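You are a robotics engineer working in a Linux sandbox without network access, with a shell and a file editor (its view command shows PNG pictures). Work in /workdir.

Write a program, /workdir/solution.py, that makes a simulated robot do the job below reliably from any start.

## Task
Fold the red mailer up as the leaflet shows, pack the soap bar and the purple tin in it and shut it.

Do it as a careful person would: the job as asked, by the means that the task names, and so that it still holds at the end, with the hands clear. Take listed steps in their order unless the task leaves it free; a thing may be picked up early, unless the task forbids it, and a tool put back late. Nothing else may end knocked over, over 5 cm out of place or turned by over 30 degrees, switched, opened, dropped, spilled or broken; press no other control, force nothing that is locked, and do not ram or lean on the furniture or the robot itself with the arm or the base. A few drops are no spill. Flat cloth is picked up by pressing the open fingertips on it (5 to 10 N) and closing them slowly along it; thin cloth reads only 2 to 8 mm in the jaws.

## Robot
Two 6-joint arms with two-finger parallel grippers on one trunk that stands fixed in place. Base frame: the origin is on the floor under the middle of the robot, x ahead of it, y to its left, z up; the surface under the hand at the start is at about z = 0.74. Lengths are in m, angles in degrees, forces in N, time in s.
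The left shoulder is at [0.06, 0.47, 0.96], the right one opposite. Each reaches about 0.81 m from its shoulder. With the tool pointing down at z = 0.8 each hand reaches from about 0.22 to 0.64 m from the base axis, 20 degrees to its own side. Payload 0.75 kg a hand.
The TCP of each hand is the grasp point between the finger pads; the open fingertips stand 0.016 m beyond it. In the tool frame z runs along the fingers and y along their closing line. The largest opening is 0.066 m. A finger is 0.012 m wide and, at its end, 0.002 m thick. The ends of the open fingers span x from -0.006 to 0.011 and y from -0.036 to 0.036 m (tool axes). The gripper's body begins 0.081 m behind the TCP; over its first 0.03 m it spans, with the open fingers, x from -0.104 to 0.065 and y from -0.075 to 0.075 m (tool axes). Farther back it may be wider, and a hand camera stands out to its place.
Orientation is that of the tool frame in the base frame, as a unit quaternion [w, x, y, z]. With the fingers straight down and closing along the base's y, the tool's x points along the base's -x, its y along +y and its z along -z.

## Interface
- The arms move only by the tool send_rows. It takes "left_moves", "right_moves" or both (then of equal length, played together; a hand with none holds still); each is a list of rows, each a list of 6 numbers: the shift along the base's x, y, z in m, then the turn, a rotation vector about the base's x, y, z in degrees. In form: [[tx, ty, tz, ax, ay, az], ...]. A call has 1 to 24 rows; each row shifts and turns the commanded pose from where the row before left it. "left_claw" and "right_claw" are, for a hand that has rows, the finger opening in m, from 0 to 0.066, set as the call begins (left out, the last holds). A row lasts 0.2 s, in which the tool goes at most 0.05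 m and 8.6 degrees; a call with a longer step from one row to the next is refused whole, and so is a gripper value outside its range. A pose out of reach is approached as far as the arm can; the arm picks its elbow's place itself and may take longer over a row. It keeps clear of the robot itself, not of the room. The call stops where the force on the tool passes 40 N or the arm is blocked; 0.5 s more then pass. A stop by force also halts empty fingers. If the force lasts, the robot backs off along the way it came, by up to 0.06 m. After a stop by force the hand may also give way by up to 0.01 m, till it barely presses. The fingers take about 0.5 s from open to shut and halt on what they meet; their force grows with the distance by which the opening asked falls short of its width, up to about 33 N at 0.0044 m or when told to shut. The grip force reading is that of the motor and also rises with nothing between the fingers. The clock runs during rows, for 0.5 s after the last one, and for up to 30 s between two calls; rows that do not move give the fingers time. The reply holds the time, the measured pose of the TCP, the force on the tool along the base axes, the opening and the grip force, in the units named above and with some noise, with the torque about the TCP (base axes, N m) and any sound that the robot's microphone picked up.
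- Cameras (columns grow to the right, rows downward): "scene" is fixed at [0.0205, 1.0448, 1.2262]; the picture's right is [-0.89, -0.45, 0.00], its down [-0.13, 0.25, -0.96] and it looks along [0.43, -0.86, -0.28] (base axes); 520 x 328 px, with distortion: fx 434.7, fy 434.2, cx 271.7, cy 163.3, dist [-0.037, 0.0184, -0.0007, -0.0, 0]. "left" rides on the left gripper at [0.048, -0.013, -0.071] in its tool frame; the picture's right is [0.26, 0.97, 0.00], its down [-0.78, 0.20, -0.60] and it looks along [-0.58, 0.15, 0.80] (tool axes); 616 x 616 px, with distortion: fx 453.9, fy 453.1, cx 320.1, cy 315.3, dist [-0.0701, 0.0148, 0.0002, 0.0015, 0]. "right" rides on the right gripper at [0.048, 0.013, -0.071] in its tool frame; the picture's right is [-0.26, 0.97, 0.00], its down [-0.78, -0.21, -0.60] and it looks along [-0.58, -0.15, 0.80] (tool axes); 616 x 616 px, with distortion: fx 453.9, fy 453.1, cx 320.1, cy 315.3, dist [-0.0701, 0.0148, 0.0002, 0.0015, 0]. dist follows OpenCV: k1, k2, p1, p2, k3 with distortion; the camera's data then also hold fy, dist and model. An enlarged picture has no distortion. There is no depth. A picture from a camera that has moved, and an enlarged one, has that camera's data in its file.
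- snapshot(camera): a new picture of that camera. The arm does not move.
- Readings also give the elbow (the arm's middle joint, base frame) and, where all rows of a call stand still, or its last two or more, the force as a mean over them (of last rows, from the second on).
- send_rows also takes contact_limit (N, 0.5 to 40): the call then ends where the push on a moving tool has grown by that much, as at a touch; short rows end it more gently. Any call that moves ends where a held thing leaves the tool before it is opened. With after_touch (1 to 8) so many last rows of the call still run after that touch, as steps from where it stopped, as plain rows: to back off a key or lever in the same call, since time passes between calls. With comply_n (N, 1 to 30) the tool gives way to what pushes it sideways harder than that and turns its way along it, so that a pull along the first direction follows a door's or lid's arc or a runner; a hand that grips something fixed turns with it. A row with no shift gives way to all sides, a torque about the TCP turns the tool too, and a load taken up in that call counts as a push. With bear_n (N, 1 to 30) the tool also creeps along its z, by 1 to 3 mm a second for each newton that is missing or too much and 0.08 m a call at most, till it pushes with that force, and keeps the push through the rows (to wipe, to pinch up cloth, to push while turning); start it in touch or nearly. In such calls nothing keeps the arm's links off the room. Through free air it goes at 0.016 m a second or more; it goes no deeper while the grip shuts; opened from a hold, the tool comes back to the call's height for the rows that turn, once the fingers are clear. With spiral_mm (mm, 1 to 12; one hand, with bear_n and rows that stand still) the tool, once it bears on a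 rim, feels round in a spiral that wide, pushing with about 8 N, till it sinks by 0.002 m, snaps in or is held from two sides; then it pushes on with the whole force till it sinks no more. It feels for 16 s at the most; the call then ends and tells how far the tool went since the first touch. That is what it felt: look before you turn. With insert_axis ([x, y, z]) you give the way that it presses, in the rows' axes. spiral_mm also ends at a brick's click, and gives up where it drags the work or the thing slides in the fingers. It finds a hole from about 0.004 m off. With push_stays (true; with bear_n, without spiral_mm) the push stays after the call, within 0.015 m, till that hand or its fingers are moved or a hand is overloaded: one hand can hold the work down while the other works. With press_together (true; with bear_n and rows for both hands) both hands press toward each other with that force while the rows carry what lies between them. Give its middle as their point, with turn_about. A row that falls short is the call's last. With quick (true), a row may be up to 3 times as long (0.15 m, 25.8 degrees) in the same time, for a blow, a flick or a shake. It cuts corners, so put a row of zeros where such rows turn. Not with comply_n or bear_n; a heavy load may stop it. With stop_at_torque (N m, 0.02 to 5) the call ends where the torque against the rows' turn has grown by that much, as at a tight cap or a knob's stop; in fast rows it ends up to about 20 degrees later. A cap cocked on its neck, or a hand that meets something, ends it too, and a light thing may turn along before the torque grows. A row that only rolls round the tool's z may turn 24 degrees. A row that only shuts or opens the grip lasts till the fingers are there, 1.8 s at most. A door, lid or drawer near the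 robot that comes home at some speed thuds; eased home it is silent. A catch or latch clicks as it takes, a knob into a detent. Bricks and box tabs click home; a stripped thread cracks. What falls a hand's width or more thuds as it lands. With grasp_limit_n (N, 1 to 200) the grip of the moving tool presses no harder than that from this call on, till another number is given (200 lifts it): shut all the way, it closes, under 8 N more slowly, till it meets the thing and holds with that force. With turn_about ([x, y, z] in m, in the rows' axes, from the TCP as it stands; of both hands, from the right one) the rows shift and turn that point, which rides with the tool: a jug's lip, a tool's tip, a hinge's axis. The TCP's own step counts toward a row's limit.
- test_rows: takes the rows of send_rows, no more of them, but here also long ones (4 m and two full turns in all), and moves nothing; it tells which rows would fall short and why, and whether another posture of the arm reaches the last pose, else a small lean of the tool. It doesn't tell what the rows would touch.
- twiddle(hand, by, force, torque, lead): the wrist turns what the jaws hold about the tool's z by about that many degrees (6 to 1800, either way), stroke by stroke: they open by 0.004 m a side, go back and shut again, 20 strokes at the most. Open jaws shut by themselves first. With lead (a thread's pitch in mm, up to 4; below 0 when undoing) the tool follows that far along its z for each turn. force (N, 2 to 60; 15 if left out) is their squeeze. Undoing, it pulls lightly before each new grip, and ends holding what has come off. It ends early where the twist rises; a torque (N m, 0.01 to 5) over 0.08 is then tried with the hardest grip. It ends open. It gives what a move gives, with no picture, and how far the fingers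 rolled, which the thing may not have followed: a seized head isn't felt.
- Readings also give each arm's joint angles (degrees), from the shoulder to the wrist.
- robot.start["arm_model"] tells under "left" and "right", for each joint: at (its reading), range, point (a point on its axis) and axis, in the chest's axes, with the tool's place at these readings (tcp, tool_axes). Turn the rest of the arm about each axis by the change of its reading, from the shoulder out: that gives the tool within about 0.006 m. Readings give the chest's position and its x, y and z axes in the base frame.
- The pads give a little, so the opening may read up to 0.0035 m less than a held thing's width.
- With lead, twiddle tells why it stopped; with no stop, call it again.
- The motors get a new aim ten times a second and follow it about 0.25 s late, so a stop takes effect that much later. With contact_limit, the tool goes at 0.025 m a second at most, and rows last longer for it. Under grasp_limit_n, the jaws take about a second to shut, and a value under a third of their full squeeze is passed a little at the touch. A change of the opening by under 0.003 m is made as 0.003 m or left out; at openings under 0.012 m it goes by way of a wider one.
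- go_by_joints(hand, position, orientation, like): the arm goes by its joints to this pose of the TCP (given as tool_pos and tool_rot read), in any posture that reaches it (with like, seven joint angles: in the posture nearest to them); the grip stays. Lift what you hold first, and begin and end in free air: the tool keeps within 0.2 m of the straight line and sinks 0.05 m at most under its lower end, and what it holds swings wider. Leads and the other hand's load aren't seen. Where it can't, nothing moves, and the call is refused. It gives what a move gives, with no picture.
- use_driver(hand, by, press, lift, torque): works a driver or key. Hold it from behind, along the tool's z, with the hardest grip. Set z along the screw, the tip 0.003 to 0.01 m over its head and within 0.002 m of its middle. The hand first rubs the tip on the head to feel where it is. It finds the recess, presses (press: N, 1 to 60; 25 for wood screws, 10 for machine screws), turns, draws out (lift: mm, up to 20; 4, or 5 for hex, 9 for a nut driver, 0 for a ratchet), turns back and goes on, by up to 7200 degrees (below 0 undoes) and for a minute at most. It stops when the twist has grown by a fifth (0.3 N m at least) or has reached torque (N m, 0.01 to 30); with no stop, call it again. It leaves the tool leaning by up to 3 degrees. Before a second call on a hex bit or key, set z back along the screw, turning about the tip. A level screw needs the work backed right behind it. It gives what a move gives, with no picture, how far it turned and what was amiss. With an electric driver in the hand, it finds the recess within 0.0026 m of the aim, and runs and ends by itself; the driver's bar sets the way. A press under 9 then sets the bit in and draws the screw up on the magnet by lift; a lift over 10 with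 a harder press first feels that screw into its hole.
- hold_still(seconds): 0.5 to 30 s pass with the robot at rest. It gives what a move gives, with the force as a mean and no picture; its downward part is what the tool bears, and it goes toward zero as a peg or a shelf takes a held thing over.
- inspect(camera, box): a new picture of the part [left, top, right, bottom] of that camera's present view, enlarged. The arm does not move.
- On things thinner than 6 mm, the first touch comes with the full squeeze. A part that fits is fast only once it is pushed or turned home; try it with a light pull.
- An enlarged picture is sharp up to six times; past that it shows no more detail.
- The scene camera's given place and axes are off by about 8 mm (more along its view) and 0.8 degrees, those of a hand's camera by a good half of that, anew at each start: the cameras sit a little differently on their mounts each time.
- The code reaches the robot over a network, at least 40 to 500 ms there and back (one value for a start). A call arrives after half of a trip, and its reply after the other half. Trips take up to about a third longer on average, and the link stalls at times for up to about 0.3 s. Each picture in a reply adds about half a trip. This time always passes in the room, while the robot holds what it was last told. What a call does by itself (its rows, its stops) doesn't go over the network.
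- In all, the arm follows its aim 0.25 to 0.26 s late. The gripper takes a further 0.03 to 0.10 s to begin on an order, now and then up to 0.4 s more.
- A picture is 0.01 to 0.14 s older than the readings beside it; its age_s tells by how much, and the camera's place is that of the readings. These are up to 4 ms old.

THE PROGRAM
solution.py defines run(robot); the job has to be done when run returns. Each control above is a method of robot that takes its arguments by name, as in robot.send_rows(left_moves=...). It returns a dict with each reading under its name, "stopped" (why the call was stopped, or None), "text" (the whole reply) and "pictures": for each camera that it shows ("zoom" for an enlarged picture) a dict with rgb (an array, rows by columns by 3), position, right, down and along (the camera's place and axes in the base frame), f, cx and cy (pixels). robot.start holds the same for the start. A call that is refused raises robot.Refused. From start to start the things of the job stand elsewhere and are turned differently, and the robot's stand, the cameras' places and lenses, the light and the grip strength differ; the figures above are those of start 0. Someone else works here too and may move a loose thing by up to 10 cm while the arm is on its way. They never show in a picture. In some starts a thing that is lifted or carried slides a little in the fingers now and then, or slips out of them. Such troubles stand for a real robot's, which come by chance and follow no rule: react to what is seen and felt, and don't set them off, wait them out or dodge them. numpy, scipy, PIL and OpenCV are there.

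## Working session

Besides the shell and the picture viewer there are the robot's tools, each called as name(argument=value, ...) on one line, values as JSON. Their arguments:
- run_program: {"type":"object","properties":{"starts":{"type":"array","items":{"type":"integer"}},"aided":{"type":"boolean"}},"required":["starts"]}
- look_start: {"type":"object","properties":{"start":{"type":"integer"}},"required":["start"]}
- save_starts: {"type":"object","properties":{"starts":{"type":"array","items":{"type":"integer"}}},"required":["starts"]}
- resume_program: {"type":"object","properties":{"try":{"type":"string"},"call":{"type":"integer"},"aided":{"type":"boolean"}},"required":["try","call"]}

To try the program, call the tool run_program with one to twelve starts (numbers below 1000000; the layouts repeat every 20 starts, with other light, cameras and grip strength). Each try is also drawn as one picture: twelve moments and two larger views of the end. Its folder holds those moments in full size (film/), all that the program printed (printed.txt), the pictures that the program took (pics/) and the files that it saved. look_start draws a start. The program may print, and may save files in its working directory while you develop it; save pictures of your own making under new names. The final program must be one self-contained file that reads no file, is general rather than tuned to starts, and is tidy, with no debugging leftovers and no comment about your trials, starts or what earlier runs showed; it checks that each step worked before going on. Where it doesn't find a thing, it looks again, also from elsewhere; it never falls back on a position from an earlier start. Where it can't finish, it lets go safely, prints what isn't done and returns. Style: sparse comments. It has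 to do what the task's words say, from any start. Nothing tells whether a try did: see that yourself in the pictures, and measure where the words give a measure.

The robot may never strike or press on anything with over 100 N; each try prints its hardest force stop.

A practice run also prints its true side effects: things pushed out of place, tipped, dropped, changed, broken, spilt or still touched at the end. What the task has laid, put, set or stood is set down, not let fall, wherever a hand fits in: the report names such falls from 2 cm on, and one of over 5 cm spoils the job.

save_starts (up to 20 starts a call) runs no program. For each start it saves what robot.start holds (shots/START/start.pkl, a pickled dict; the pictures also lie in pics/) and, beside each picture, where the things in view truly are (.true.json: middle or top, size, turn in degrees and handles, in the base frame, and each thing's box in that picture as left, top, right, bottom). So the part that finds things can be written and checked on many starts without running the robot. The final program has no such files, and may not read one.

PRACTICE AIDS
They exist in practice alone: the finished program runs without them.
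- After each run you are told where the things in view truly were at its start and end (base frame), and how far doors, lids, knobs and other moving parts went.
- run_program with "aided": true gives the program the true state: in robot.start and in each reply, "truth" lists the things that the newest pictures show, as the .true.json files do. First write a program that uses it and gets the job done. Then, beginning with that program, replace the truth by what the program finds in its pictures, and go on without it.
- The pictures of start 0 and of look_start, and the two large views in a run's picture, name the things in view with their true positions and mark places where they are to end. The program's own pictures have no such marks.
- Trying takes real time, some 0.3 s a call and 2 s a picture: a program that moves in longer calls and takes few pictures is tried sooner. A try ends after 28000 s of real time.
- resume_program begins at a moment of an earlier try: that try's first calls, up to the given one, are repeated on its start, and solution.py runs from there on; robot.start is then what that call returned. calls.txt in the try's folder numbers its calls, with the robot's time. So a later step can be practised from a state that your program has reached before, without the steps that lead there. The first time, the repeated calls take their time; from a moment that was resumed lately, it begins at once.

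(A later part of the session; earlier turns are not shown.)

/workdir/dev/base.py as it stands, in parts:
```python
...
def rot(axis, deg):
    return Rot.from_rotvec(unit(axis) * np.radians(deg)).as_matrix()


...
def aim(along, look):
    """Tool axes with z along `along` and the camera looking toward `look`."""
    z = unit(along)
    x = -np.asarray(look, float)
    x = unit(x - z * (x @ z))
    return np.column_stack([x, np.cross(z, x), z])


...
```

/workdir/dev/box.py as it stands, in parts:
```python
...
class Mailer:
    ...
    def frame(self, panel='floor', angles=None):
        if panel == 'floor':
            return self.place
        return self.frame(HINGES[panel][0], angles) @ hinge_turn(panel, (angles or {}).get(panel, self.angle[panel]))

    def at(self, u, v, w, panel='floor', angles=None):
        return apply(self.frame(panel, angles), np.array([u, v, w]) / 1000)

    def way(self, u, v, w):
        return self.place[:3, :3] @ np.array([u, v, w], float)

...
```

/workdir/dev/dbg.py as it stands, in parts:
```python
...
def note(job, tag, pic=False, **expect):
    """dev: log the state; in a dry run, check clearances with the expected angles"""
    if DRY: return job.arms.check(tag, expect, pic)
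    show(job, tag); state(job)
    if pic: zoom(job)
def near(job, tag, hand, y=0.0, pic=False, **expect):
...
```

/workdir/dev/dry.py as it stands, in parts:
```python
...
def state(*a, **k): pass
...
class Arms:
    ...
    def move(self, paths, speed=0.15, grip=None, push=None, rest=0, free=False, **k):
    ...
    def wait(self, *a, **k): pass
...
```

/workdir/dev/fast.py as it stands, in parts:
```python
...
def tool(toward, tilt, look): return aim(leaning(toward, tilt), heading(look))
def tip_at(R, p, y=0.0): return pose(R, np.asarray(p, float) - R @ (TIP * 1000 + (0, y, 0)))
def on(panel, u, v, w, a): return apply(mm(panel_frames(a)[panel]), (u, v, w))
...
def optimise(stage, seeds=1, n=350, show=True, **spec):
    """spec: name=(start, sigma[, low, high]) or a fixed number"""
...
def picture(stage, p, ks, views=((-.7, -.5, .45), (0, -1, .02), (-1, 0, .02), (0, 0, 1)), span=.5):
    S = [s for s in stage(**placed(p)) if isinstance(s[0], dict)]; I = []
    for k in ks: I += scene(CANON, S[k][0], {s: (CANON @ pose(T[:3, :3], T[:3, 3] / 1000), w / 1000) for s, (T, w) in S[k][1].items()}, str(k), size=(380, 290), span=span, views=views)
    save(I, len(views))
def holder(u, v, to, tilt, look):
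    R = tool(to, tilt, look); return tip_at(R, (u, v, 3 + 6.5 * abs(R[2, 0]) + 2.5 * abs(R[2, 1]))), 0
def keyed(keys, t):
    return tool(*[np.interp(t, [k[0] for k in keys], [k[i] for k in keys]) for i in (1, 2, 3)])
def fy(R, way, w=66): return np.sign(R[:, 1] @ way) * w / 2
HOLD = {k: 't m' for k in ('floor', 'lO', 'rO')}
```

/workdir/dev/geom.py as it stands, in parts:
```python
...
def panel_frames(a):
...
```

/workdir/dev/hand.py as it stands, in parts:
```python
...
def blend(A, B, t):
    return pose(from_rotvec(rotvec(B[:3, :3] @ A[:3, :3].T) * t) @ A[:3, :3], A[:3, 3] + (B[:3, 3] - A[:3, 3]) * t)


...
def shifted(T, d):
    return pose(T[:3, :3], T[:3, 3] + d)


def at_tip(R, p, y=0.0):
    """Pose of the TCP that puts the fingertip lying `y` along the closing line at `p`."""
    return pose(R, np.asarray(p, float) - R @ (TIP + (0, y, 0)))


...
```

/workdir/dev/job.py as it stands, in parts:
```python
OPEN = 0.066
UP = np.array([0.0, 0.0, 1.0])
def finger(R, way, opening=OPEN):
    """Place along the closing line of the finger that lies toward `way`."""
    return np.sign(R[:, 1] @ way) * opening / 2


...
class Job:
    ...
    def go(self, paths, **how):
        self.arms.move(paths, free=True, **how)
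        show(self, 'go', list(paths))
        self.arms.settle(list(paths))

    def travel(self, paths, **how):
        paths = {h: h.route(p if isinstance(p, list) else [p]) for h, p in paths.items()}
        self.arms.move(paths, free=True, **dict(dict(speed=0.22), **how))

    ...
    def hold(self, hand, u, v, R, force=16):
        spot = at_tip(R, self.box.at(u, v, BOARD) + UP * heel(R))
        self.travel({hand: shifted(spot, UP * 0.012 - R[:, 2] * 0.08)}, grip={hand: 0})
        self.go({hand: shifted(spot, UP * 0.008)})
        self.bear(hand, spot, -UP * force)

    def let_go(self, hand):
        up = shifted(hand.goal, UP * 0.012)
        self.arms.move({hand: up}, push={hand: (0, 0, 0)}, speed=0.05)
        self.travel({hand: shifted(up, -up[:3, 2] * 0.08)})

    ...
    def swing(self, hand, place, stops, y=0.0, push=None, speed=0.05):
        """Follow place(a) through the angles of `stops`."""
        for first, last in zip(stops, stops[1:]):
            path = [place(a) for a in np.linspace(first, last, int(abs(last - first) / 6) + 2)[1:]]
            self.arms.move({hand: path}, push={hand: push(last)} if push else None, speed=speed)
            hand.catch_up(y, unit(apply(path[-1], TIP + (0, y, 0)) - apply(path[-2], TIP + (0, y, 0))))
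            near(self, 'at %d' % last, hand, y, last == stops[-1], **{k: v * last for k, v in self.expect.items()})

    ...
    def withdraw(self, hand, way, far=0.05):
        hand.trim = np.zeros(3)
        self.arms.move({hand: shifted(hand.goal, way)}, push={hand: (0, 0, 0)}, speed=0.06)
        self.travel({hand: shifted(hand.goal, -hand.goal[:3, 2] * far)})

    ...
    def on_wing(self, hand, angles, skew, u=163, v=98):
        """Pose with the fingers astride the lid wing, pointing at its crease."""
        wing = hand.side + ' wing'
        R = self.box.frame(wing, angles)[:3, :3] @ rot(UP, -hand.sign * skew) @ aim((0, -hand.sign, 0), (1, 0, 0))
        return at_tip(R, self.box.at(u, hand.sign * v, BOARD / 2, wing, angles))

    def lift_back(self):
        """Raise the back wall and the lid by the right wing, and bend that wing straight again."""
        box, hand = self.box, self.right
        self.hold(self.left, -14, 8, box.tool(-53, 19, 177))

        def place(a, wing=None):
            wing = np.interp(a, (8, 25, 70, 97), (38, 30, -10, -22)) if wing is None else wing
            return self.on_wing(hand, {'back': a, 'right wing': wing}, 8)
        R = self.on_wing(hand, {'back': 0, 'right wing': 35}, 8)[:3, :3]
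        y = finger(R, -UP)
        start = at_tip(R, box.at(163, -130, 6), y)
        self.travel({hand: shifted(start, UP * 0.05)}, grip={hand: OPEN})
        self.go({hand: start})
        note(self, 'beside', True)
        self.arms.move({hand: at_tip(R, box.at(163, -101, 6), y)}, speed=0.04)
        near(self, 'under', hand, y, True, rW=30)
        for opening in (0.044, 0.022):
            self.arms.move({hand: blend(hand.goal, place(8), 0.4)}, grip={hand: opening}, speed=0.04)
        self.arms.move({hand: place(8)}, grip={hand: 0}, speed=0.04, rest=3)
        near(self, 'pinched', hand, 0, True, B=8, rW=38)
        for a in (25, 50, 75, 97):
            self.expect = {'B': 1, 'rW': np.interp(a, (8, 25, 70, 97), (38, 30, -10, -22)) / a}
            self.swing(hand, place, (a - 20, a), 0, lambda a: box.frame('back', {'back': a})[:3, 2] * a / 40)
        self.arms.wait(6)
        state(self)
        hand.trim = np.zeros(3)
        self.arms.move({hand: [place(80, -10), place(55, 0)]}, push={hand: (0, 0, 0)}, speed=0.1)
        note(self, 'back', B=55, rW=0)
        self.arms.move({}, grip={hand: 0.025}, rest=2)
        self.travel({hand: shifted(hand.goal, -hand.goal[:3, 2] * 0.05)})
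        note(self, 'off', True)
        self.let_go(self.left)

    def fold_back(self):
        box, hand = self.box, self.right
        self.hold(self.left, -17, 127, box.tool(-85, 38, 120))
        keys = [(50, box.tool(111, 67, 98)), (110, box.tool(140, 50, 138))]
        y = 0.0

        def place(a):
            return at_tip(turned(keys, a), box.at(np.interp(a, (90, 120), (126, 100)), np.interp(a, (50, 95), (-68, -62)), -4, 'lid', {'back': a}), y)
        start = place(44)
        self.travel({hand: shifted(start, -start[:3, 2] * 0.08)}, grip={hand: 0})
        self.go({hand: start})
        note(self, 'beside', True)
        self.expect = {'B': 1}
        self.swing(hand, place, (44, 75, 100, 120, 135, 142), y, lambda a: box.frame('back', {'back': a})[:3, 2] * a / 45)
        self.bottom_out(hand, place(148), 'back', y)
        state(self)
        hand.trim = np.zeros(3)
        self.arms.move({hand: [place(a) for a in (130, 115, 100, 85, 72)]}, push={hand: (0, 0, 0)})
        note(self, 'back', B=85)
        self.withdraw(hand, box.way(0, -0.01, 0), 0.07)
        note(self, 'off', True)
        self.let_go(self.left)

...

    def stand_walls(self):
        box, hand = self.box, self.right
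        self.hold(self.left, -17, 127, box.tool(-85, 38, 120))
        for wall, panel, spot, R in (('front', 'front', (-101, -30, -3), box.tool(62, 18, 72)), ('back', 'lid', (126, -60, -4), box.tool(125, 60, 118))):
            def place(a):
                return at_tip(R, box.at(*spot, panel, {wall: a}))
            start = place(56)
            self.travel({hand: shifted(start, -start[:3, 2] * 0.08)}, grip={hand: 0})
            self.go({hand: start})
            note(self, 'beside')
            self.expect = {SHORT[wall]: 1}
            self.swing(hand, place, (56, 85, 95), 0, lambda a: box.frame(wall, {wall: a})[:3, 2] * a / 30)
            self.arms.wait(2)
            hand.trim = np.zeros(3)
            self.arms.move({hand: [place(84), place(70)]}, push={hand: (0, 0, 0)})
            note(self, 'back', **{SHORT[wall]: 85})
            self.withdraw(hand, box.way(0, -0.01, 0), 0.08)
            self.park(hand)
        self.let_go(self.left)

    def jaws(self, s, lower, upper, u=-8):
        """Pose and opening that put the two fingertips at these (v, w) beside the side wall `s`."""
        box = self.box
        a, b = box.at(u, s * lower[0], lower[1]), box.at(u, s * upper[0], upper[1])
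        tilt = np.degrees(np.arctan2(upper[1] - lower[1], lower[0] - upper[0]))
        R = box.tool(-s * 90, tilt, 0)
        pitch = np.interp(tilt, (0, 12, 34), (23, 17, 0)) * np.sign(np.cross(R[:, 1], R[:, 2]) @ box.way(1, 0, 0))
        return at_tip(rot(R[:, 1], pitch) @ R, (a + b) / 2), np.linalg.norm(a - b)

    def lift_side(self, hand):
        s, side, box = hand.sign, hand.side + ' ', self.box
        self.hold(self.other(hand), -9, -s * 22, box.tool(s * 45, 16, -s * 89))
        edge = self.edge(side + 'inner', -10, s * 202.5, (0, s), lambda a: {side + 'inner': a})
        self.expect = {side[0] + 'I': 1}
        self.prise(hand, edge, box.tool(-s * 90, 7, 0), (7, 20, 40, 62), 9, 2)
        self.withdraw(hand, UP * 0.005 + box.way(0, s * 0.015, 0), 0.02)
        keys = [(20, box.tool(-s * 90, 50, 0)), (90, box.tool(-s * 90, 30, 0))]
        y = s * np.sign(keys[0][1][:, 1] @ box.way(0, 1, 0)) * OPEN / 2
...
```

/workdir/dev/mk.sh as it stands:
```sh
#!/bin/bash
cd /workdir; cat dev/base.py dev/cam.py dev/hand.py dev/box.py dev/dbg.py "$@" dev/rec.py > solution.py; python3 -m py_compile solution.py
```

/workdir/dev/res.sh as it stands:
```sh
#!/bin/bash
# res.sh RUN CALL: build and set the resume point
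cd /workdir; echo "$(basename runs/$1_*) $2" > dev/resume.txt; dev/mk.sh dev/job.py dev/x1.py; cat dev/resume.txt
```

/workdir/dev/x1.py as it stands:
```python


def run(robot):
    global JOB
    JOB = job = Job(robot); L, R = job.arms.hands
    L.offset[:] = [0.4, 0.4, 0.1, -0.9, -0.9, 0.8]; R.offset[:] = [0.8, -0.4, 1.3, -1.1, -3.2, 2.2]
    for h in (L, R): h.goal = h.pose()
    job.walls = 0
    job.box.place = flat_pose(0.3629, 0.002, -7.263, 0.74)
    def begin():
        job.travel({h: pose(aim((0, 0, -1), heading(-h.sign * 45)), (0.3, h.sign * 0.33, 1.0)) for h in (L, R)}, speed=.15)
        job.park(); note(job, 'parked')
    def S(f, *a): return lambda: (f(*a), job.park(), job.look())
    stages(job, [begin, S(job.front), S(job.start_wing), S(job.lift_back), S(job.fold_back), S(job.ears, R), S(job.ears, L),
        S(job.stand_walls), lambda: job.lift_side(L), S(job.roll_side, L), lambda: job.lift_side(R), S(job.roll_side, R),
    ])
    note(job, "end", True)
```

```bash
cd /workdir; ls runs | tail -5; ls start0/pics
```

```text
034_start1
035_start1
036_start1
037_start1
038_start1
000_left.json
000_left.png
000_right.json
000_right.png
000_scene.json
000_scene.png
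```

```bash
cd /workdir && ls dev; cat > dev/o11.py <<'E'
exec(open('/workdir/dev/fast.py').read())
def fold(u0, u1, v0, v1, t0, i0, k0, t1, i1, k1):
    keys = [(50, t0, i0, k0), (110, t1, i1, k1)]
    for B, a in ((55, 46), (55, 55), (70, 70), (90, 90), (110, 110), (143, 143), (85, 74)):
        A = dict(F=85, B=B, rW=0)
        R = keyed(keys, a)
        p = on('lid', np.interp(a, (90, 120), (u0, u1)), np.interp(a, (50, 95), (v0, v1)), -4, dict(B=a))
        yield A, dict(left=holder(-17, 127, -85, 38, 120), right=(tip_at(R, p), 0)), dict(left=HOLD, right={'lid': 't', 'B': 't'})
        if a == 46:
            yield A, dict(left=holder(-17, 127, -85, 38, 120), right=(tip_at(R, p - R[:, 2] * 40), 0)), dict(left=HOLD)
P = dict(x=372, y=-3, yaw=-4)
p = optimise(fold, 3, 300, u0=(126, 5, 105, 130), u1=100, v0=(-60, 6, -68, -30), v1=(-60, 6, -68, -30), t0=(125, 12), i0=(67, 6), k0=(100, 20), t1=(140, 10), i1=(50, 6), k1=(138, 15), **P)
picture(fold, p, (0, 3, 6))
E
time python3 dev/o11.py
```

```text
base.py
box.py
cam.py
dbg.py
dry.py
exp1.py
exp2.py
exp3.py
exp4.py
exp5.py
exp6.py
exp7.py
fast.py
g1.py
geo1.py
geom.py
hand.py
jfit.py
job.py
job_breaktop.py
jrec.py
last.sh
lg.sh
mk.sh
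mont.py
o1.py
o10.py
o2.py
o3.py
o4.py
o5.py
o6.py
o7.py
o8.py
o9.py
rec.py
res.sh
resume.txt
t1.py
t2.py
t3.py
t4.py
t5.py
t6.py
t7.py
tape.py
true_poses.npy
x1.py
x2.py
xhead.py
fold -11.4 u1=100 x=372 y=-3 yaw=-4 u0=122 v0=-61 v1=-61 t0=126 i0=68 k0=109 t1=146 i1=56 k1=140 | -9 r f+-rW@2; -6 r q2@0; -6 r rail-rW@0; 0 r reach@1; 2 l f+-lW@6
fold -11.1 u1=100 x=372 y=-3 yaw=-4 u0=128 v0=-64 v1=-62 t0=124 i0=72 k0=107 t1=144 i1=61 k1=143 | -9 r f+-rW@2; -6 r q2@0; -3 r table@0; 1 r reach@1; 2 l f+-lW@6
fold -15.8 u1=100 x=372 y=-3 yaw=-4 u0=126 v0=-68 v1=-68 t0=97 i0=78 k0=104 t1=131 i1=57 k1=160 | -15 r f--rW@2; -14 r f+-rW@3; -10 r table@0; -5 r q6@1; 1 r t+-rW@5
real	0m22.955s
user	0m20.475s
sys	0m2.418s
```

```bash
cd /workdir && python3 - <<'E'
s=open('dev/job.py').read()
a=s.index('    def lift_back(self):'); b=s.index('    def fold_back(self):')
s=s[:a]+'''    def lift_back(self):
        """Raise the back wall and the lid by the right wing."""
        box, hand = self.box, self.right
        self.hold(self.left, -14, 8, box.tool(-53, 19, 177))

        def place(a):
            return self.on_wing(hand, {'back': a, 'right wing': 38}, 8)
        R = self.on_wing(hand, {'back': 0, 'right wing': 35}, 8)[:3, :3]
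        y = finger(R, -UP)
        start = at_tip(R, box.at(163, -130, 6), y)
        self.travel({hand: shifted(start, UP * 0.05)}, grip={hand: OPEN})
        self.go({hand: start})
        note(self, 'beside', True)
        self.arms.move({hand: at_tip(R, box.at(163, -101, 6), y)}, speed=0.04)
        near(self, 'under', hand, y, True, rW=30)
        for opening in (0.044, 0.022):
            self.arms.move({hand: blend(hand.goal, place(8), 0.4)}, grip={hand: opening}, speed=0.04)
        self.arms.move({hand: place(8)}, grip={hand: 0}, speed=0.04, rest=3)
        near(self, 'pinched', hand, 0, True, B=8, rW=38)
        self.expect = {'B': 1}
        self.swing(hand, place, (8, 25, 50, 75, 100), 0, lambda a: box.frame('back', {'back': a})[:3, 2] * a / 40)
        self.arms.wait(6)
        state(self)
        hand.trim = np.zeros(3)
        self.arms.move({hand: [place(80), place(57)]}, push={hand: (0, 0, 0)}, speed=0.1)
        note(self, 'back', B=57, rW=30)
        self.arms.move({}, grip={hand: 0.025}, rest=2)
        self.travel({hand: shifted(hand.goal, -hand.goal[:3, 2] * 0.05)})
        note(self, 'off', True)
        self.let_go(self.left)

'''+s[b:]
a=s.index('    def stand_walls(self):'); b=s.index('    def jaws(self')
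s=s[:a]+'''    def stand_walls(self):
        """Folding the ears lets both walls sag; stand them up again, and bend the right wing straight."""
        box, hand = self.box, self.right
        self.hold(self.left, -17, 127, box.tool(-85, 38, 120))

        def place(a):
            return at_tip(box.tool(62, 18, 72), box.at(-101, -30, -3, 'front', {'front': a}))
        start = place(56)
        self.travel({hand: shifted(start, -start[:3, 2] * 0.08)}, grip={hand: 0})
        self.go({hand: start})
        note(self, 'beside')
        self.expect = {'F': 1}
        self.swing(hand, place, (56, 85, 95), 0, lambda a: box.frame('front', {'front': a})[:3, 2] * a / 30)
        self.arms.wait(2)
        hand.trim = np.zeros(3)
        self.arms.move({hand: [place(84), place(70)]}, push={hand: (0, 0, 0)})
        note(self, 'back', F=85)
        self.withdraw(hand, box.way(0, -0.01, 0), 0.08)

        def place(a, wing):
            return self.on_wing(hand, {'back': a, 'right wing': wing}, 20)
        start = place(box.angle['back'], box.angle['right wing'])
        self.travel({hand: shifted(start, -start[:3, 2] * 0.06)}, grip={hand: OPEN})
        self.go({hand: start})
        note(self, 'astride', True)
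        self.arms.move({}, grip={hand: 0}, rest=3)
        self.arms.move({hand: [place(88, 10), place(92, -10), place(94, -24)]}, speed=0.05)
        near(self, 'bent', hand, 0, True, B=94, rW=-24)
        self.arms.wait(5)
        self.arms.move({hand: place(87, 0)}, speed=0.05)
        near(self, 'eased', hand, 0, False, B=86, rW=0)
        self.arms.move({}, grip={hand: 0.025}, rest=2)
        self.travel({hand: shifted(hand.goal, -hand.goal[:3, 2] * 0.05)})
        note(self, 'off', True)
        self.let_go(self.left)

'''+s[b:]
open('dev/job.py','w').write(s)
E
python3 dev/dry.py dev/job.py dev/x1.py 3 2>&1 | cut -c1-200 | head -70
```

```text
beside           l box -1 f+1-lid@0.0; l table 29 rail-@0.0; r box 9 f-1-rW@1.0; r table 18 rail-@1.0 | q [20, 51, 82, 73, 56, -27]
under            l box 4 f-1-F@0.5; r box 6 f-1-rW@1.0; r table 18 rail-@0.5 | q [23, 53, 78, 72, 54, -23]
pinched          l box 4 f-1-F@0.3; r box -2 f+1-rW@1.0; r table 22 rail-@0.3 | q [23, 49, 85, 74, 47, -32]
at 25            l box 4 f-1-F@0.3; r box -2 f-1-rW@0.7 | q [27, 39, 99, 89, 35, -58]
at 50            l box 4 f-1-F@0.2; r box -2 f+1-rW@0.2 | q [34, 30, 116, 139, 30, -119]
at 75            l box 4 f-1-F@0.2; r box -2 f-1-rW@1.0; r lim 0 q4-@1.0; r MISS -26 -@1.0 | q [45, 29, 129, 175, 51, -166]
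at 100           l box 4 f-1-F@0.2; r box -2 f-1-rW@0.2; r plat 2 wrist-p@1.0; r MISS -270 -@1.0; r lim 0 q4-@0.2 | q [55, 38, 135, 175, 79, -175]
back             l box 4 f-1-F@0.1; r box -6 f-1-rW@1.0; r plat 18 wrist-p@0.1; r MISS -223 -@0.1; r lim 0 q4-@0.1 | q [37, 28, 120, 153, 34, -136]
off              l box 4 f-1-F@0.1; r box 3 f-1-rW@0.4; r dq -36 -@0.8; r q5 15 -@0.7; r MISS -412 -@1.0; r lim 0 q6-@0.8 | q [34, 17, 131, -175, 25, 175]
beside           l box 4 f-1-lT@0.8; l table 24 block-@0.8; r box 9 f+1-rW@1.0; r table 18 cam-@1.0; r MISS -412 -@0.0; r lim 0 q4-@0.0 | q [24, 55, 80, 80, 67, -100]
at 75            l box 4 f-1-lT@0.2; l table 24 block-@0.2; r box -2 f+1-lid@1.0; r table 26 cam-@0.2 | q [27, 52, 76, 67, 73, -105]
at 100           l box 4 f-1-lT@0.2; l table 24 block-@0.2; r box -0 f+1-lid@0.2 | q [31, 52, 71, 55, 76, -114]
at 120           l box 4 cam-lW@1.0; l table 24 block-@0.3; r box 2 f+1-B@1.0 | q [33, 53, 70, 51, 76, -119]
at 135           l box 4 f-1-lT@1.0; l table 24 block-@1.0; r box 1 f+1-B@1.0 | q [34, 53, 73, 52, 74, -120]
at 142           l box 4 f-1-lT@1.0; l table 24 block-@1.0; r box 1 f+1-B@1.0 | q [34, 53, 74, 52, 73, -121]
hard             l box 4 f-1-lT@1.0; l table 24 block-@1.0; r box -4 f+1-B@1.0 | q [34, 53, 75, 53, 72, -122]
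hard             l box 4 f-1-lT@1.0; l table 24 block-@1.0; r box -4 f+1-B@1.0 | q [34, 53, 75, 53, 72, -122]
back             l box 4 cam-lW@0.4; l table 24 block-@0.1; r box 4 f+1-B@0.1 | q [26, 52, 76, 68, 72, -105]
off              l box 4 f-1-lT@0.2; l table 24 block-@0.2; r box 17 f+1-lid@0.2 | q [18, 48, 78, 63, 79, -105]
beside           l box 13 f+1-lT@0.8; r box 15 f+1-rBe@1.0 | q [26, 41, 99, 70, 48, -118]
at 45            l box 13 f+1-lT@0.2; r box -0 f+1-rBe@1.0; r table 27 cam-@1.0 | q [30, 37, 114, 93, 43, -125]
at 90            l box 13 f+1-lT@0.3; r box -0 f+1-rBe@0.3; r table 20 cam-@1.0 | q [35, 37, 118, 114, 41, -126]
at 120           l box 13 f+1-lT@0.5; r box -1 f-1-rBe@1.0; r table 17 cam-@1.0 | q [39, 38, 118, 126, 40, -125]
at 140           l box 13 f+1-lT@0.5; r box -1 f-1-rBe@1.0; r table 15 cam-@1.0 | q [40, 39, 117, 133, 40, -123]
at 152           l box 13 f+1-lT@1.0; r box -2 f-1-rBe@1.0; r table 13 rail-@1.0 | q [41, 40, 116, 136, 39, -122]
off              l box 13 f+1-lT@0.1; r box 6 f-1-rBe@0.1; r table 16 cam-@0.1 | q [21, 23, 129, 93, 47, -122]
beside           l box 13 f+1-lT@0.1; r box 8 f-1-rFe@1.0; r plat 29 cam-p@0.9 | q [48, 26, 133, 121, 29, -77]
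at 45            l box 13 f+1-lT@0.2; r box -3 f+1-rFe@1.0 | q [40, 29, 125, 104, 33, -57]
at 90            l box 13 f+1-lT@0.5; r box -1 f+1-rFe@0.5 | q [40, 33, 119, 100, 35, -44]
at 120           l box 13 f+1-lT@0.5; r box -1 f+1-rFe@1.0; r table 24 rail-@1.0 | q [41, 35, 116, 101, 36, -38]
at 140           l box 13 f+1-lT@1.0; r box -2 f+1-rFe@1.0; r table 20 rail-@1.0 | q [42, 36, 115, 103, 37, -35]
at 152           l box 13 f+1-lT@1.0; r box -2 f+1-rFe@1.0; r table 19 rail-@1.0 | q [43, 36, 115, 105, 37, -34]
off              l box 13 f+1-lT@0.1; r box 6 rail-rW@0.1; r table 22 rail-@0.1 | q [29, 16, 131, 84, 40, -39]
beside           l box 15 f-1-lBe@1.0; r box -0 rail-rW@0.7 | q [25, 51, 77, 55, 63, -111]
at 45            l box -0 f-1-lBe@1.0; l table 27 cam-@1.0; r box -0 rail-rW@0.2 | q [26, 44, 96, 71, 55, -114]
at 90            l box -0 f-1-lBe@0.3; l table 20 cam-@1.0; r box -0 rail-rW@0.3 | q [30, 42, 104, 86, 50, -112]
at 120           l box -1 f+1-lBe@1.0; l table 17 cam-@1.0; r box -0 rail-rW@0.5 | q [33, 42, 106, 97, 47, -110]
at 140           l box -1 f+1-lBe@1.0; l table 15 cam-@1.0; r box -0 rail-rW@0.5 | q [34, 43, 106, 103, 45, -107]
at 152           l box -2 f+1-lBe@1.0; l table 13 rail-@1.0; r box -0 rail-rW@1.0 | q [35, 44, 105, 105, 44, -106]
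off              l box 6 block-lW@0.1; l table 16 cam-@0.1; r box -0 rail-rW@0.1 | q [17, 32, 108, 71, 59, -110]
beside           l box 8 f+1-lFe@1.0; r box -0 rail-rW@0.1 | q [36, 29, 125, 86, 37, -64]
at 45            l box -3 f-1-lFe@1.0; r box -0 rail-rW@0.2 | q [32, 34, 114, 76, 43, -47]
at 90            l box -1 f-1-lFe@0.5; r box -0 rail-rW@0.5 | q [33, 38, 107, 75, 46, -34]
at 120           l box -1 f-1-lFe@1.0; l table 24 rail-@1.0; r box -0 rail-rW@0.5 | q [35, 39, 105, 77, 47, -29]
at 140           l box -2 f-1-lFe@1.0; l table 20 rail-@1.0; r box -0 rail-rW@1.0 | q [36, 40, 105, 79, 48, -26]
at 152           l box -2 f-1-lFe@1.0; l table 19 rail-@1.0; r box -0 rail-rW@1.0 | q [37, 40, 106, 80, 47, -25]
off              l box 6 f-1-lFe@0.1; l table 22 rail-@0.1; r box -0 rail-rW@0.1 | q [22, 25, 114, 63, 54, -33]
beside           l box 4 f-1-lT@0.7; l table 24 block-@0.7; r box 1 rail-rW@0.0; r plat 15 rail-p@1.0 | q [66, 33, 98, -7, 32, 6]
at 85            l box 4 f-1-lT@0.5; l table 24 block-@0.5; r box -4 f-1-F@1.0; r plat 26 rail-p@0.5 | q [63, 32, 96, -5, 34, 2]
at 95            l box 4 f-1-lT@1.0; l table 24 block-@1.0; r box -2 f-1-F@1.0 | q [62, 33, 95, -4, 34, 0]
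back             l box 4 f-1-lT@0.5; l table 24 block-@0.5; r box 2 f-1-F@0.5; r plat 25 rail-p@1.0 | q [65, 32, 97, -6, 33, 4]
astride          l box 4 f-1-lT@0.0; l table 24 block-@0.0; r box 2 f-1-rW@0.5; r plat 24 rail-p@0.0 | q [43, 25, 130, 164, 43, -168]
bent             l box 4 f-1-lT@0.1; l table 24 block-@0.1; r box -3 f-1-rW@0.1 | q [24, 39, 99, 81, 68, -139]
eased            l box 4 f-1-lT@0.2; l table 24 block-@0.2; r box -4 f-1-rW@1.0 | q [27, 32, 116, 108, 56, -145]
off              l box 4 f-1-lT@0.2; l table 24 block-@0.2; r box 9 f-1-rW@0.6 | q [20, 27, 122, 102, 59, -144]
over             l box 6 f+1-lt2@1.0; r box 10 rail-lid@0.8 | q [40, 32, 104, 9, 40, 25]
down             l box 5 f-1-lT@0.5; r box 10 rail-lid@0.5 | q [40, 33, 104, 9, 39, 25]
in               l box -1 f+1-lI@1.0; r box 10 rail-lid@1.0 | q [40, 34, 103, 9, 40, 26]
at 7             l box -2 f+1-lI@1.0; r box 10 rail-lid@1.0 | q [41, 33, 103, 9, 41, 27]
at 20            l box -2 f+1-lI@1.0; r box 10 rail-lid@1.0 | q [41, 32, 103, 9, 42, 27]
at 40            l box -2 f+1-lI@0.5; r box 10 rail-lid@0.5 | q [42, 30, 101, 8, 45, 29]
at 62            l box -2 f+1-lI@0.5; r box 10 rail-lid@0.5 | q [44, 30, 98, 8, 48, 31]
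off              l box 25 f-1-lFe@1.0; r box 10 rail-lid@1.0 | q [43, 29, 99, 8, 48, 31]
beside           l box 10 f+1-lt2@0.9; r box 10 rail-lid@0.1 | q [20, 34, 117, 78, 50, -53]
wedge            l box 9 f+1-lI@1.0; r box 10 rail-lid@0.3 | q [26, 35, 115, 81, 47, -49]
at 18            l box -3 f+1-lI@1.0; r box 10 rail-lid@0.3 | q [31, 36, 112, 83, 45, -47]
at 50            l box 1 f+1-lT@0.5; r box 10 rail-lid@0.5 | q [35, 31, 109, 68, 39, -26]
at 80            l box 3 f+1-lO@0.5; r box 10 rail-lid@0.5; hands 22 f-1-cam@1.0 | q [41, 31, 102, 48, 37, -3]
at 94            l box 2 f+1-lFe@1.0; r box 10 rail-lid@1.0; hands 9 f-1-cam@1.0 | q [43, 32, 99, 41, 38, 5]
back             l box 4 f+1-lO@0.3; r box 10 rail-lid@0.3; hands 24 f-1-cam@0.3 | q [35, 32, 110, 70, 40, -30]
```

```bash
cd /workdir && cat > dev/o12.py <<'E'
exec(open('/workdir/dev/fast.py').read())
def wing_tool(A, c, s, skew, flip):
    Fw = panel_frames(A)[c + 'W'][:3, :3]
    return Fw @ rot((0, 0, 1), skew) @ aim((0, -s, 0), (flip, 0, 0))
def carry(u, skew, w0, w1, w2, flip, hu, hv, to, tilt, k):
    for B, W in ((8, w0), (35, (w0 + w1) / 2), (65, w1), (100, w2), (58, 27)):
        A = dict(F=85, B=B, rW=W)
        R = wing_tool(A, 'r', -1, skew, flip)
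        T = tip_at(R, on('rW', u, -98, 1.5, A)), (30 if B == 58 else 3)
        yield A, dict(left=holder(hu, hv, to, tilt, k), right=T), dict(left=HOLD, right={'rW': 't m f'})
    A = dict(F=85, rW=26); R = wing_tool(dict(rW=w0), 'r', -1, skew, flip)
    yield A, dict(left=holder(hu, hv, to, tilt, k), right=(tip_at(R, (u, -100, 6), fy(R, np.array([0, 0, -1.]))), 66)), dict(left=HOLD, right={'rW': 't m f'})
P = dict(x=372, y=-3, yaw=-4)
for flip in (1, -1):
  p = optimise(carry, 2, 200, u=(165, 5, 158, 180), skew=(20, 10, -45, 45), w0=(35, 4, 30, 42), w1=(22, 4, 18, 35), w2=(20, 4, 18, 35), flip=flip, hu=-14, hv=8, to=-53, tilt=19, k=177, **P)
E
time python3 dev/o12.py
```

```text
carry -13.2 flip=1 hu=-14 hv=8 to=-53 tilt=19 k=177 x=372 y=-3 yaw=-4 u=174 skew=4 w0=41 w1=18 w2=18 | -13 r q4@3; -6 r q6@3; -3 l cam-lid@3; -1 l f--F@0; 9 r q2@5
carry -13.2 flip=1 hu=-14 hv=8 to=-53 tilt=19 k=177 x=372 y=-3 yaw=-4 u=175 skew=4 w0=42 w1=18 w2=18 | -13 r q4@3; -6 r q6@3; -3 l cam-lid@3; -1 l f--F@0; 9 r q2@5
carry -13.0 flip=-1 hu=-14 hv=8 to=-53 tilt=19 k=177 x=372 y=-3 yaw=-4 u=180 skew=6 w0=34 w1=18 w2=18 | -13 r q4@3; -3 l cam-lid@3; -1 l f--F@0; 3 r q6@5; 3 r block-rI@3
carry -13.0 flip=-1 hu=-14 hv=8 to=-53 tilt=19 k=177 x=372 y=-3 yaw=-4 u=180 skew=6 w0=35 w1=18 w2=18 | -13 r q4@3; -3 l cam-lid@3; -1 l f--F@0; 2 r q6@5; 3 r block-rI@3
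real	0m13.629s
user	0m12.461s
sys	0m1.152s
```

```bash
cd /workdir && python3 - <<'E'
s=open('dev/job.py').read()
s=s.replace("return self.on_wing(hand, {'back': a, 'right wing': 38}, 8)","return self.on_wing(hand, {'back': a, 'right wing': np.interp(a, (15, 60, 97), (38, 24, 18))}, 8, 170)")
s=s.replace("(8, 25, 50, 75, 100), 0, lambda a: box.frame('back'","(8, 25, 50, 75, 97), 0, lambda a: box.frame('back'")
s=s.replace("box.at(163, -130, 6)","box.at(170, -130, 6)").replace("box.at(163, -101, 6)","box.at(170, -101, 6)").replace("B=57, rW=30","B=57, rW=26")
s=s.replace("""            return self.on_wing(hand, {'back': a, 'right wing': wing}, 20)
        start = place(box.angle['back'], box.angle['right wing'])""","""            return self.on_wing(hand, {'back': a, 'right wing': wing}, 12, 168)
        start = place(box.angle['back'], box.angle['right wing'] - 6)""")
open('dev/job.py','w').write(s)
E
python3 dev/dry.py dev/job.py dev/x1.py 3 2>&1 | cut -c1-200 | grep -n -E "MISS|lim|dq|q5|astride|bent|eased"
```

```text
7:at 97            l box 4 f-1-F@0.2; r box -1 f+1-rW@0.2; r lim 0 q6-@1.0; r MISS -87 -@1.0 | q [38, 35, 131, 153, 72, -175]
8:back             l box 4 f-1-F@0.1; r box -7 f+1-rW@0.6; r lim 1 q6-@0.1 | q [29, 33, 117, 131, 47, -124]
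52:astride          l box 4 f-1-lT@0.0; l table 24 block-@0.0; r box -8 f-1-rW@0.5; r plat 24 rail-p@0.0 | q [35, 30, 128, 147, 58, -163]
53:bent             l box 4 f-1-lT@0.1; l table 24 block-@0.1; r box -4 f+1-rW@0.1 | q [23, 42, 98, 87, 75, -143]
54:eased            l box 4 f-1-lT@0.2; l table 24 block-@0.2; r box -4 f-1-rW@1.0 | q [26, 36, 117, 114, 65, -151]
81:roll 4.0         l box -1 f-1-lI@1.0; l dq -16 -@1.0 | q [51, 31, 104, 5, 25, 41]
103:at 50            l box 10 rail-lid@0.5; r box 1 f-1-rT@0.5; r dq -17 -@1.0 | q [42, 26, 119, 88, 26, -31]
104:at 80            l box 10 rail-lid@0.5; r box 3 f-1-rO@0.5; r dq -20 -@0.5; hands 22 cam-f+1@1.0 | q [46, 27, 110, 52, 24, 9]
106:back             l box 10 rail-lid@0.3; r box 4 f-1-rO@0.3; r dq -21 -@0.7; hands 24 cam-f+1@0.3 | q [41, 27, 120, 94, 27, -37]
114:roll 3.0         l box 10 rail-lid@1.0; r box -0 f+1-rI@1.0; r dq -15 -@1.0 | q [43, 29, 116, 90, 25, -32]
115:alone            l box 10 rail-lid@0.0; r box -0 f+1-rI@0.0; r dq -15 -@0.0 | q [32, 0, 116, 10, 59, -63]
116:roll 3.5         r box -0 f+1-rI@0.7; r dq -19 -@1.0 | q [48, 29, 111, 44, 19, 17]
117:roll 4.0         r box -1 f+1-rI@1.0; r dq -23 -@0.3 | q [56, 30, 105, -12, 25, 76]
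```

```bash
cd /workdir && python3 - <<'E'
s=open('dev/job.py').read()
s=s.replace("np.interp(a, (15, 60, 97), (38, 24, 18))}, 8, 170)","np.interp(a, (15, 60, 97), (38, 22, 12))}, 0, 170)")
s=s.replace("R = self.on_wing(hand, {'back': 0, 'right wing': 35}, 8)","R = self.on_wing(hand, {'back': 0, 'right wing': 35}, 0)")
s=s.replace("'right wing': wing}, 12, 168)","'right wing': wing}, 4, 168)")
open('dev/job.py','w').write(s)
E
python3 dev/dry.py dev/job.py dev/x1.py 3 2>&1 | cut -c1-200 | sed -n '1,10p;52,56p'
```

```text
beside           l box -1 f+1-lid@0.0; l table 29 rail-@0.0; r box 10 f-1-rW@1.0; r table 22 rail-@1.0 | q [21, 48, 89, 81, 47, -35]
under            l box 4 f-1-F@0.5; r box 6 f-1-rW@1.0; r table 22 rail-@0.5 | q [24, 50, 85, 81, 45, -31]
pinched          l box 4 f-1-F@0.3; r box -2 f+1-rW@1.0; r table 21 rail-@1.0 | q [25, 46, 91, 85, 39, -42]
at 25            l box 4 f-1-F@0.3; r box -3 f+1-rW@1.0; r table 30 rail-@0.3 | q [27, 40, 103, 112, 36, -79]
at 50            l box 4 f-1-F@0.2; r box -7 f+1-rW@0.6 | q [29, 37, 116, 138, 52, -124]
at 75            l box 4 f-1-F@0.2; r box -3 f+1-rW@0.2 | q [31, 38, 123, 144, 70, -155]
at 97            l box 4 f-1-F@0.2; r box 3 f+1-rW@0.2; r lim 0 q6-@1.0; r MISS -75 -@1.0 | q [33, 41, 127, 142, 82, -175]
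back             l box 4 f-1-F@0.1; r box -6 f+1-rW@0.7; r lim 2 q6-@0.1 | q [30, 37, 119, 141, 58, -134]
off              l box 4 f-1-F@0.0; r box 4 f+1-rW@0.6; r dq -27 -@0.7; r MISS -595 -@1.0; r lim 0 q6-@0.8 | q [22, 19, 138, -175, 40, 175]
beside           l box 4 f-1-lT@0.8; l table 24 block-@0.8; r box 7 f+1-rW@1.0; r table 18 cam-@1.0; r MISS -595 -@0.0; r lim 0 q4-@0.0 | q [24, 55, 80, 80, 67, -100]
astride          l box 4 f-1-lT@0.0; l table 24 block-@0.0; r box -16 f-1-rW@0.5; r plat 24 rail-p@0.0; r lim 5 q6-@0.9 | q [35, 36, 128, 151, 70, -168]
bent             l box 4 f-1-lT@0.1; l table 24 block-@0.1; r box -4 f+1-rW@0.1 | q [22, 47, 97, 91, 82, -147]
eased            l box 4 f-1-lT@0.2; l table 24 block-@0.2; r box -4 f-1-rW@1.0 | q [25, 41, 116, 119, 74, -157]
off              l box 4 f-1-lT@0.2; l table 24 block-@0.2; r box 9 f-1-rW@0.6 | q [18, 38, 122, 113, 78, -159]
over             l box 6 f+1-lt2@1.0; r box 10 rail-lid@0.8 | q [40, 32, 104, 9, 40, 25]
```

```bash
cd /workdir && python3 - <<'E'
s=open('dev/job.py').read()
s=s.replace("@ aim((0, -hand.sign, 0), (1, 0, 0))","@ aim((0, -hand.sign, 0), (-1, 0, 0))")
s=s.replace("np.interp(a, (15, 60, 97), (38, 22, 12))}, 0, 170)","np.interp(a, (15, 60, 97), (38, 24, 18))}, 14, 170)")
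s=s.replace("R = self.on_wing(hand, {'back': 0, 'right wing': 35}, 0)","R = self.on_wing(hand, {'back': 0, 'right wing': 35}, 14)")
s=s.replace("'right wing': wing}, 4, 168)","'right wing': wing}, 18, 168)")
open('dev/job.py','w').write(s)
E
python3 dev/dry.py dev/job.py dev/x1.py 3 2>&1 | cut -c1-200 | sed -n '1,10p;52,56p'
```

```text
beside           l box -1 f+1-lid@0.0; l table 29 rail-@0.0; r box 9 f+1-rW@1.0; r table 16 rail-@1.0 | q [19, 55, 74, 67, 63, 159]
under            l box 4 f-1-F@0.5; r box 6 f+1-rW@1.0; r table 16 rail-@0.5 | q [21, 57, 69, 67, 62, 162]
pinched          l box 4 f-1-F@0.3; r box -2 f-1-rW@1.0; r table 20 rail-@0.3 | q [22, 52, 78, 66, 54, 155]
at 25            l box 4 f-1-F@0.3; r box -3 f-1-rW@1.0 | q [24, 42, 93, 80, 43, 130]
at 50            l box 4 f-1-F@0.2; r box -7 f-1-rW@0.8 | q [28, 33, 111, 112, 41, 79]
at 75            l box 4 f-1-F@0.2; r box -6 f-1-rW@0.2 | q [33, 30, 124, 138, 50, 33]
at 97            l box 4 f-1-F@0.2; r box -2 f-1-rW@0.2; r table 26 block-@1.0 | q [39, 31, 132, 153, 63, 1]
back             l box 4 f-1-F@0.1; r box -7 f-1-rW@0.6 | q [29, 32, 115, 120, 43, 65]
off              l box 4 f-1-F@0.2; r box 10 f-1-rW@0.6 | q [24, 25, 123, 115, 46, 66]
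beside           l box 4 f-1-lT@0.8; l table 24 block-@0.8; r box 7 f+1-rW@1.0; r table 18 cam-@1.0 | q [24, 55, 80, 80, 67, -100]
astride          l box 4 f-1-lT@0.0; l table 24 block-@0.0; r box 2 f+1-rW@0.7; r plat 24 rail-p@0.0 | q [36, 28, 128, 143, 49, 20]
bent             l box 4 f-1-lT@0.1; l table 24 block-@0.1; r box -4 f-1-rW@0.1 | q [23, 40, 99, 83, 70, 40]
eased            l box 4 f-1-lT@0.2; l table 24 block-@0.2; r box -4 f+1-rW@1.0 | q [26, 33, 116, 110, 58, 33]
off              l box 4 f-1-lT@0.2; l table 24 block-@0.2; r box 9 f+1-rW@0.6 | q [20, 28, 122, 104, 62, 33]
over             l box 6 f+1-lt2@1.0; r box 10 rail-lid@0.8 | q [40, 32, 104, 9, 40, 25]
```

```bash
cd /workdir && dev/res.sh 036 109
```

```text
036_start1 109
```

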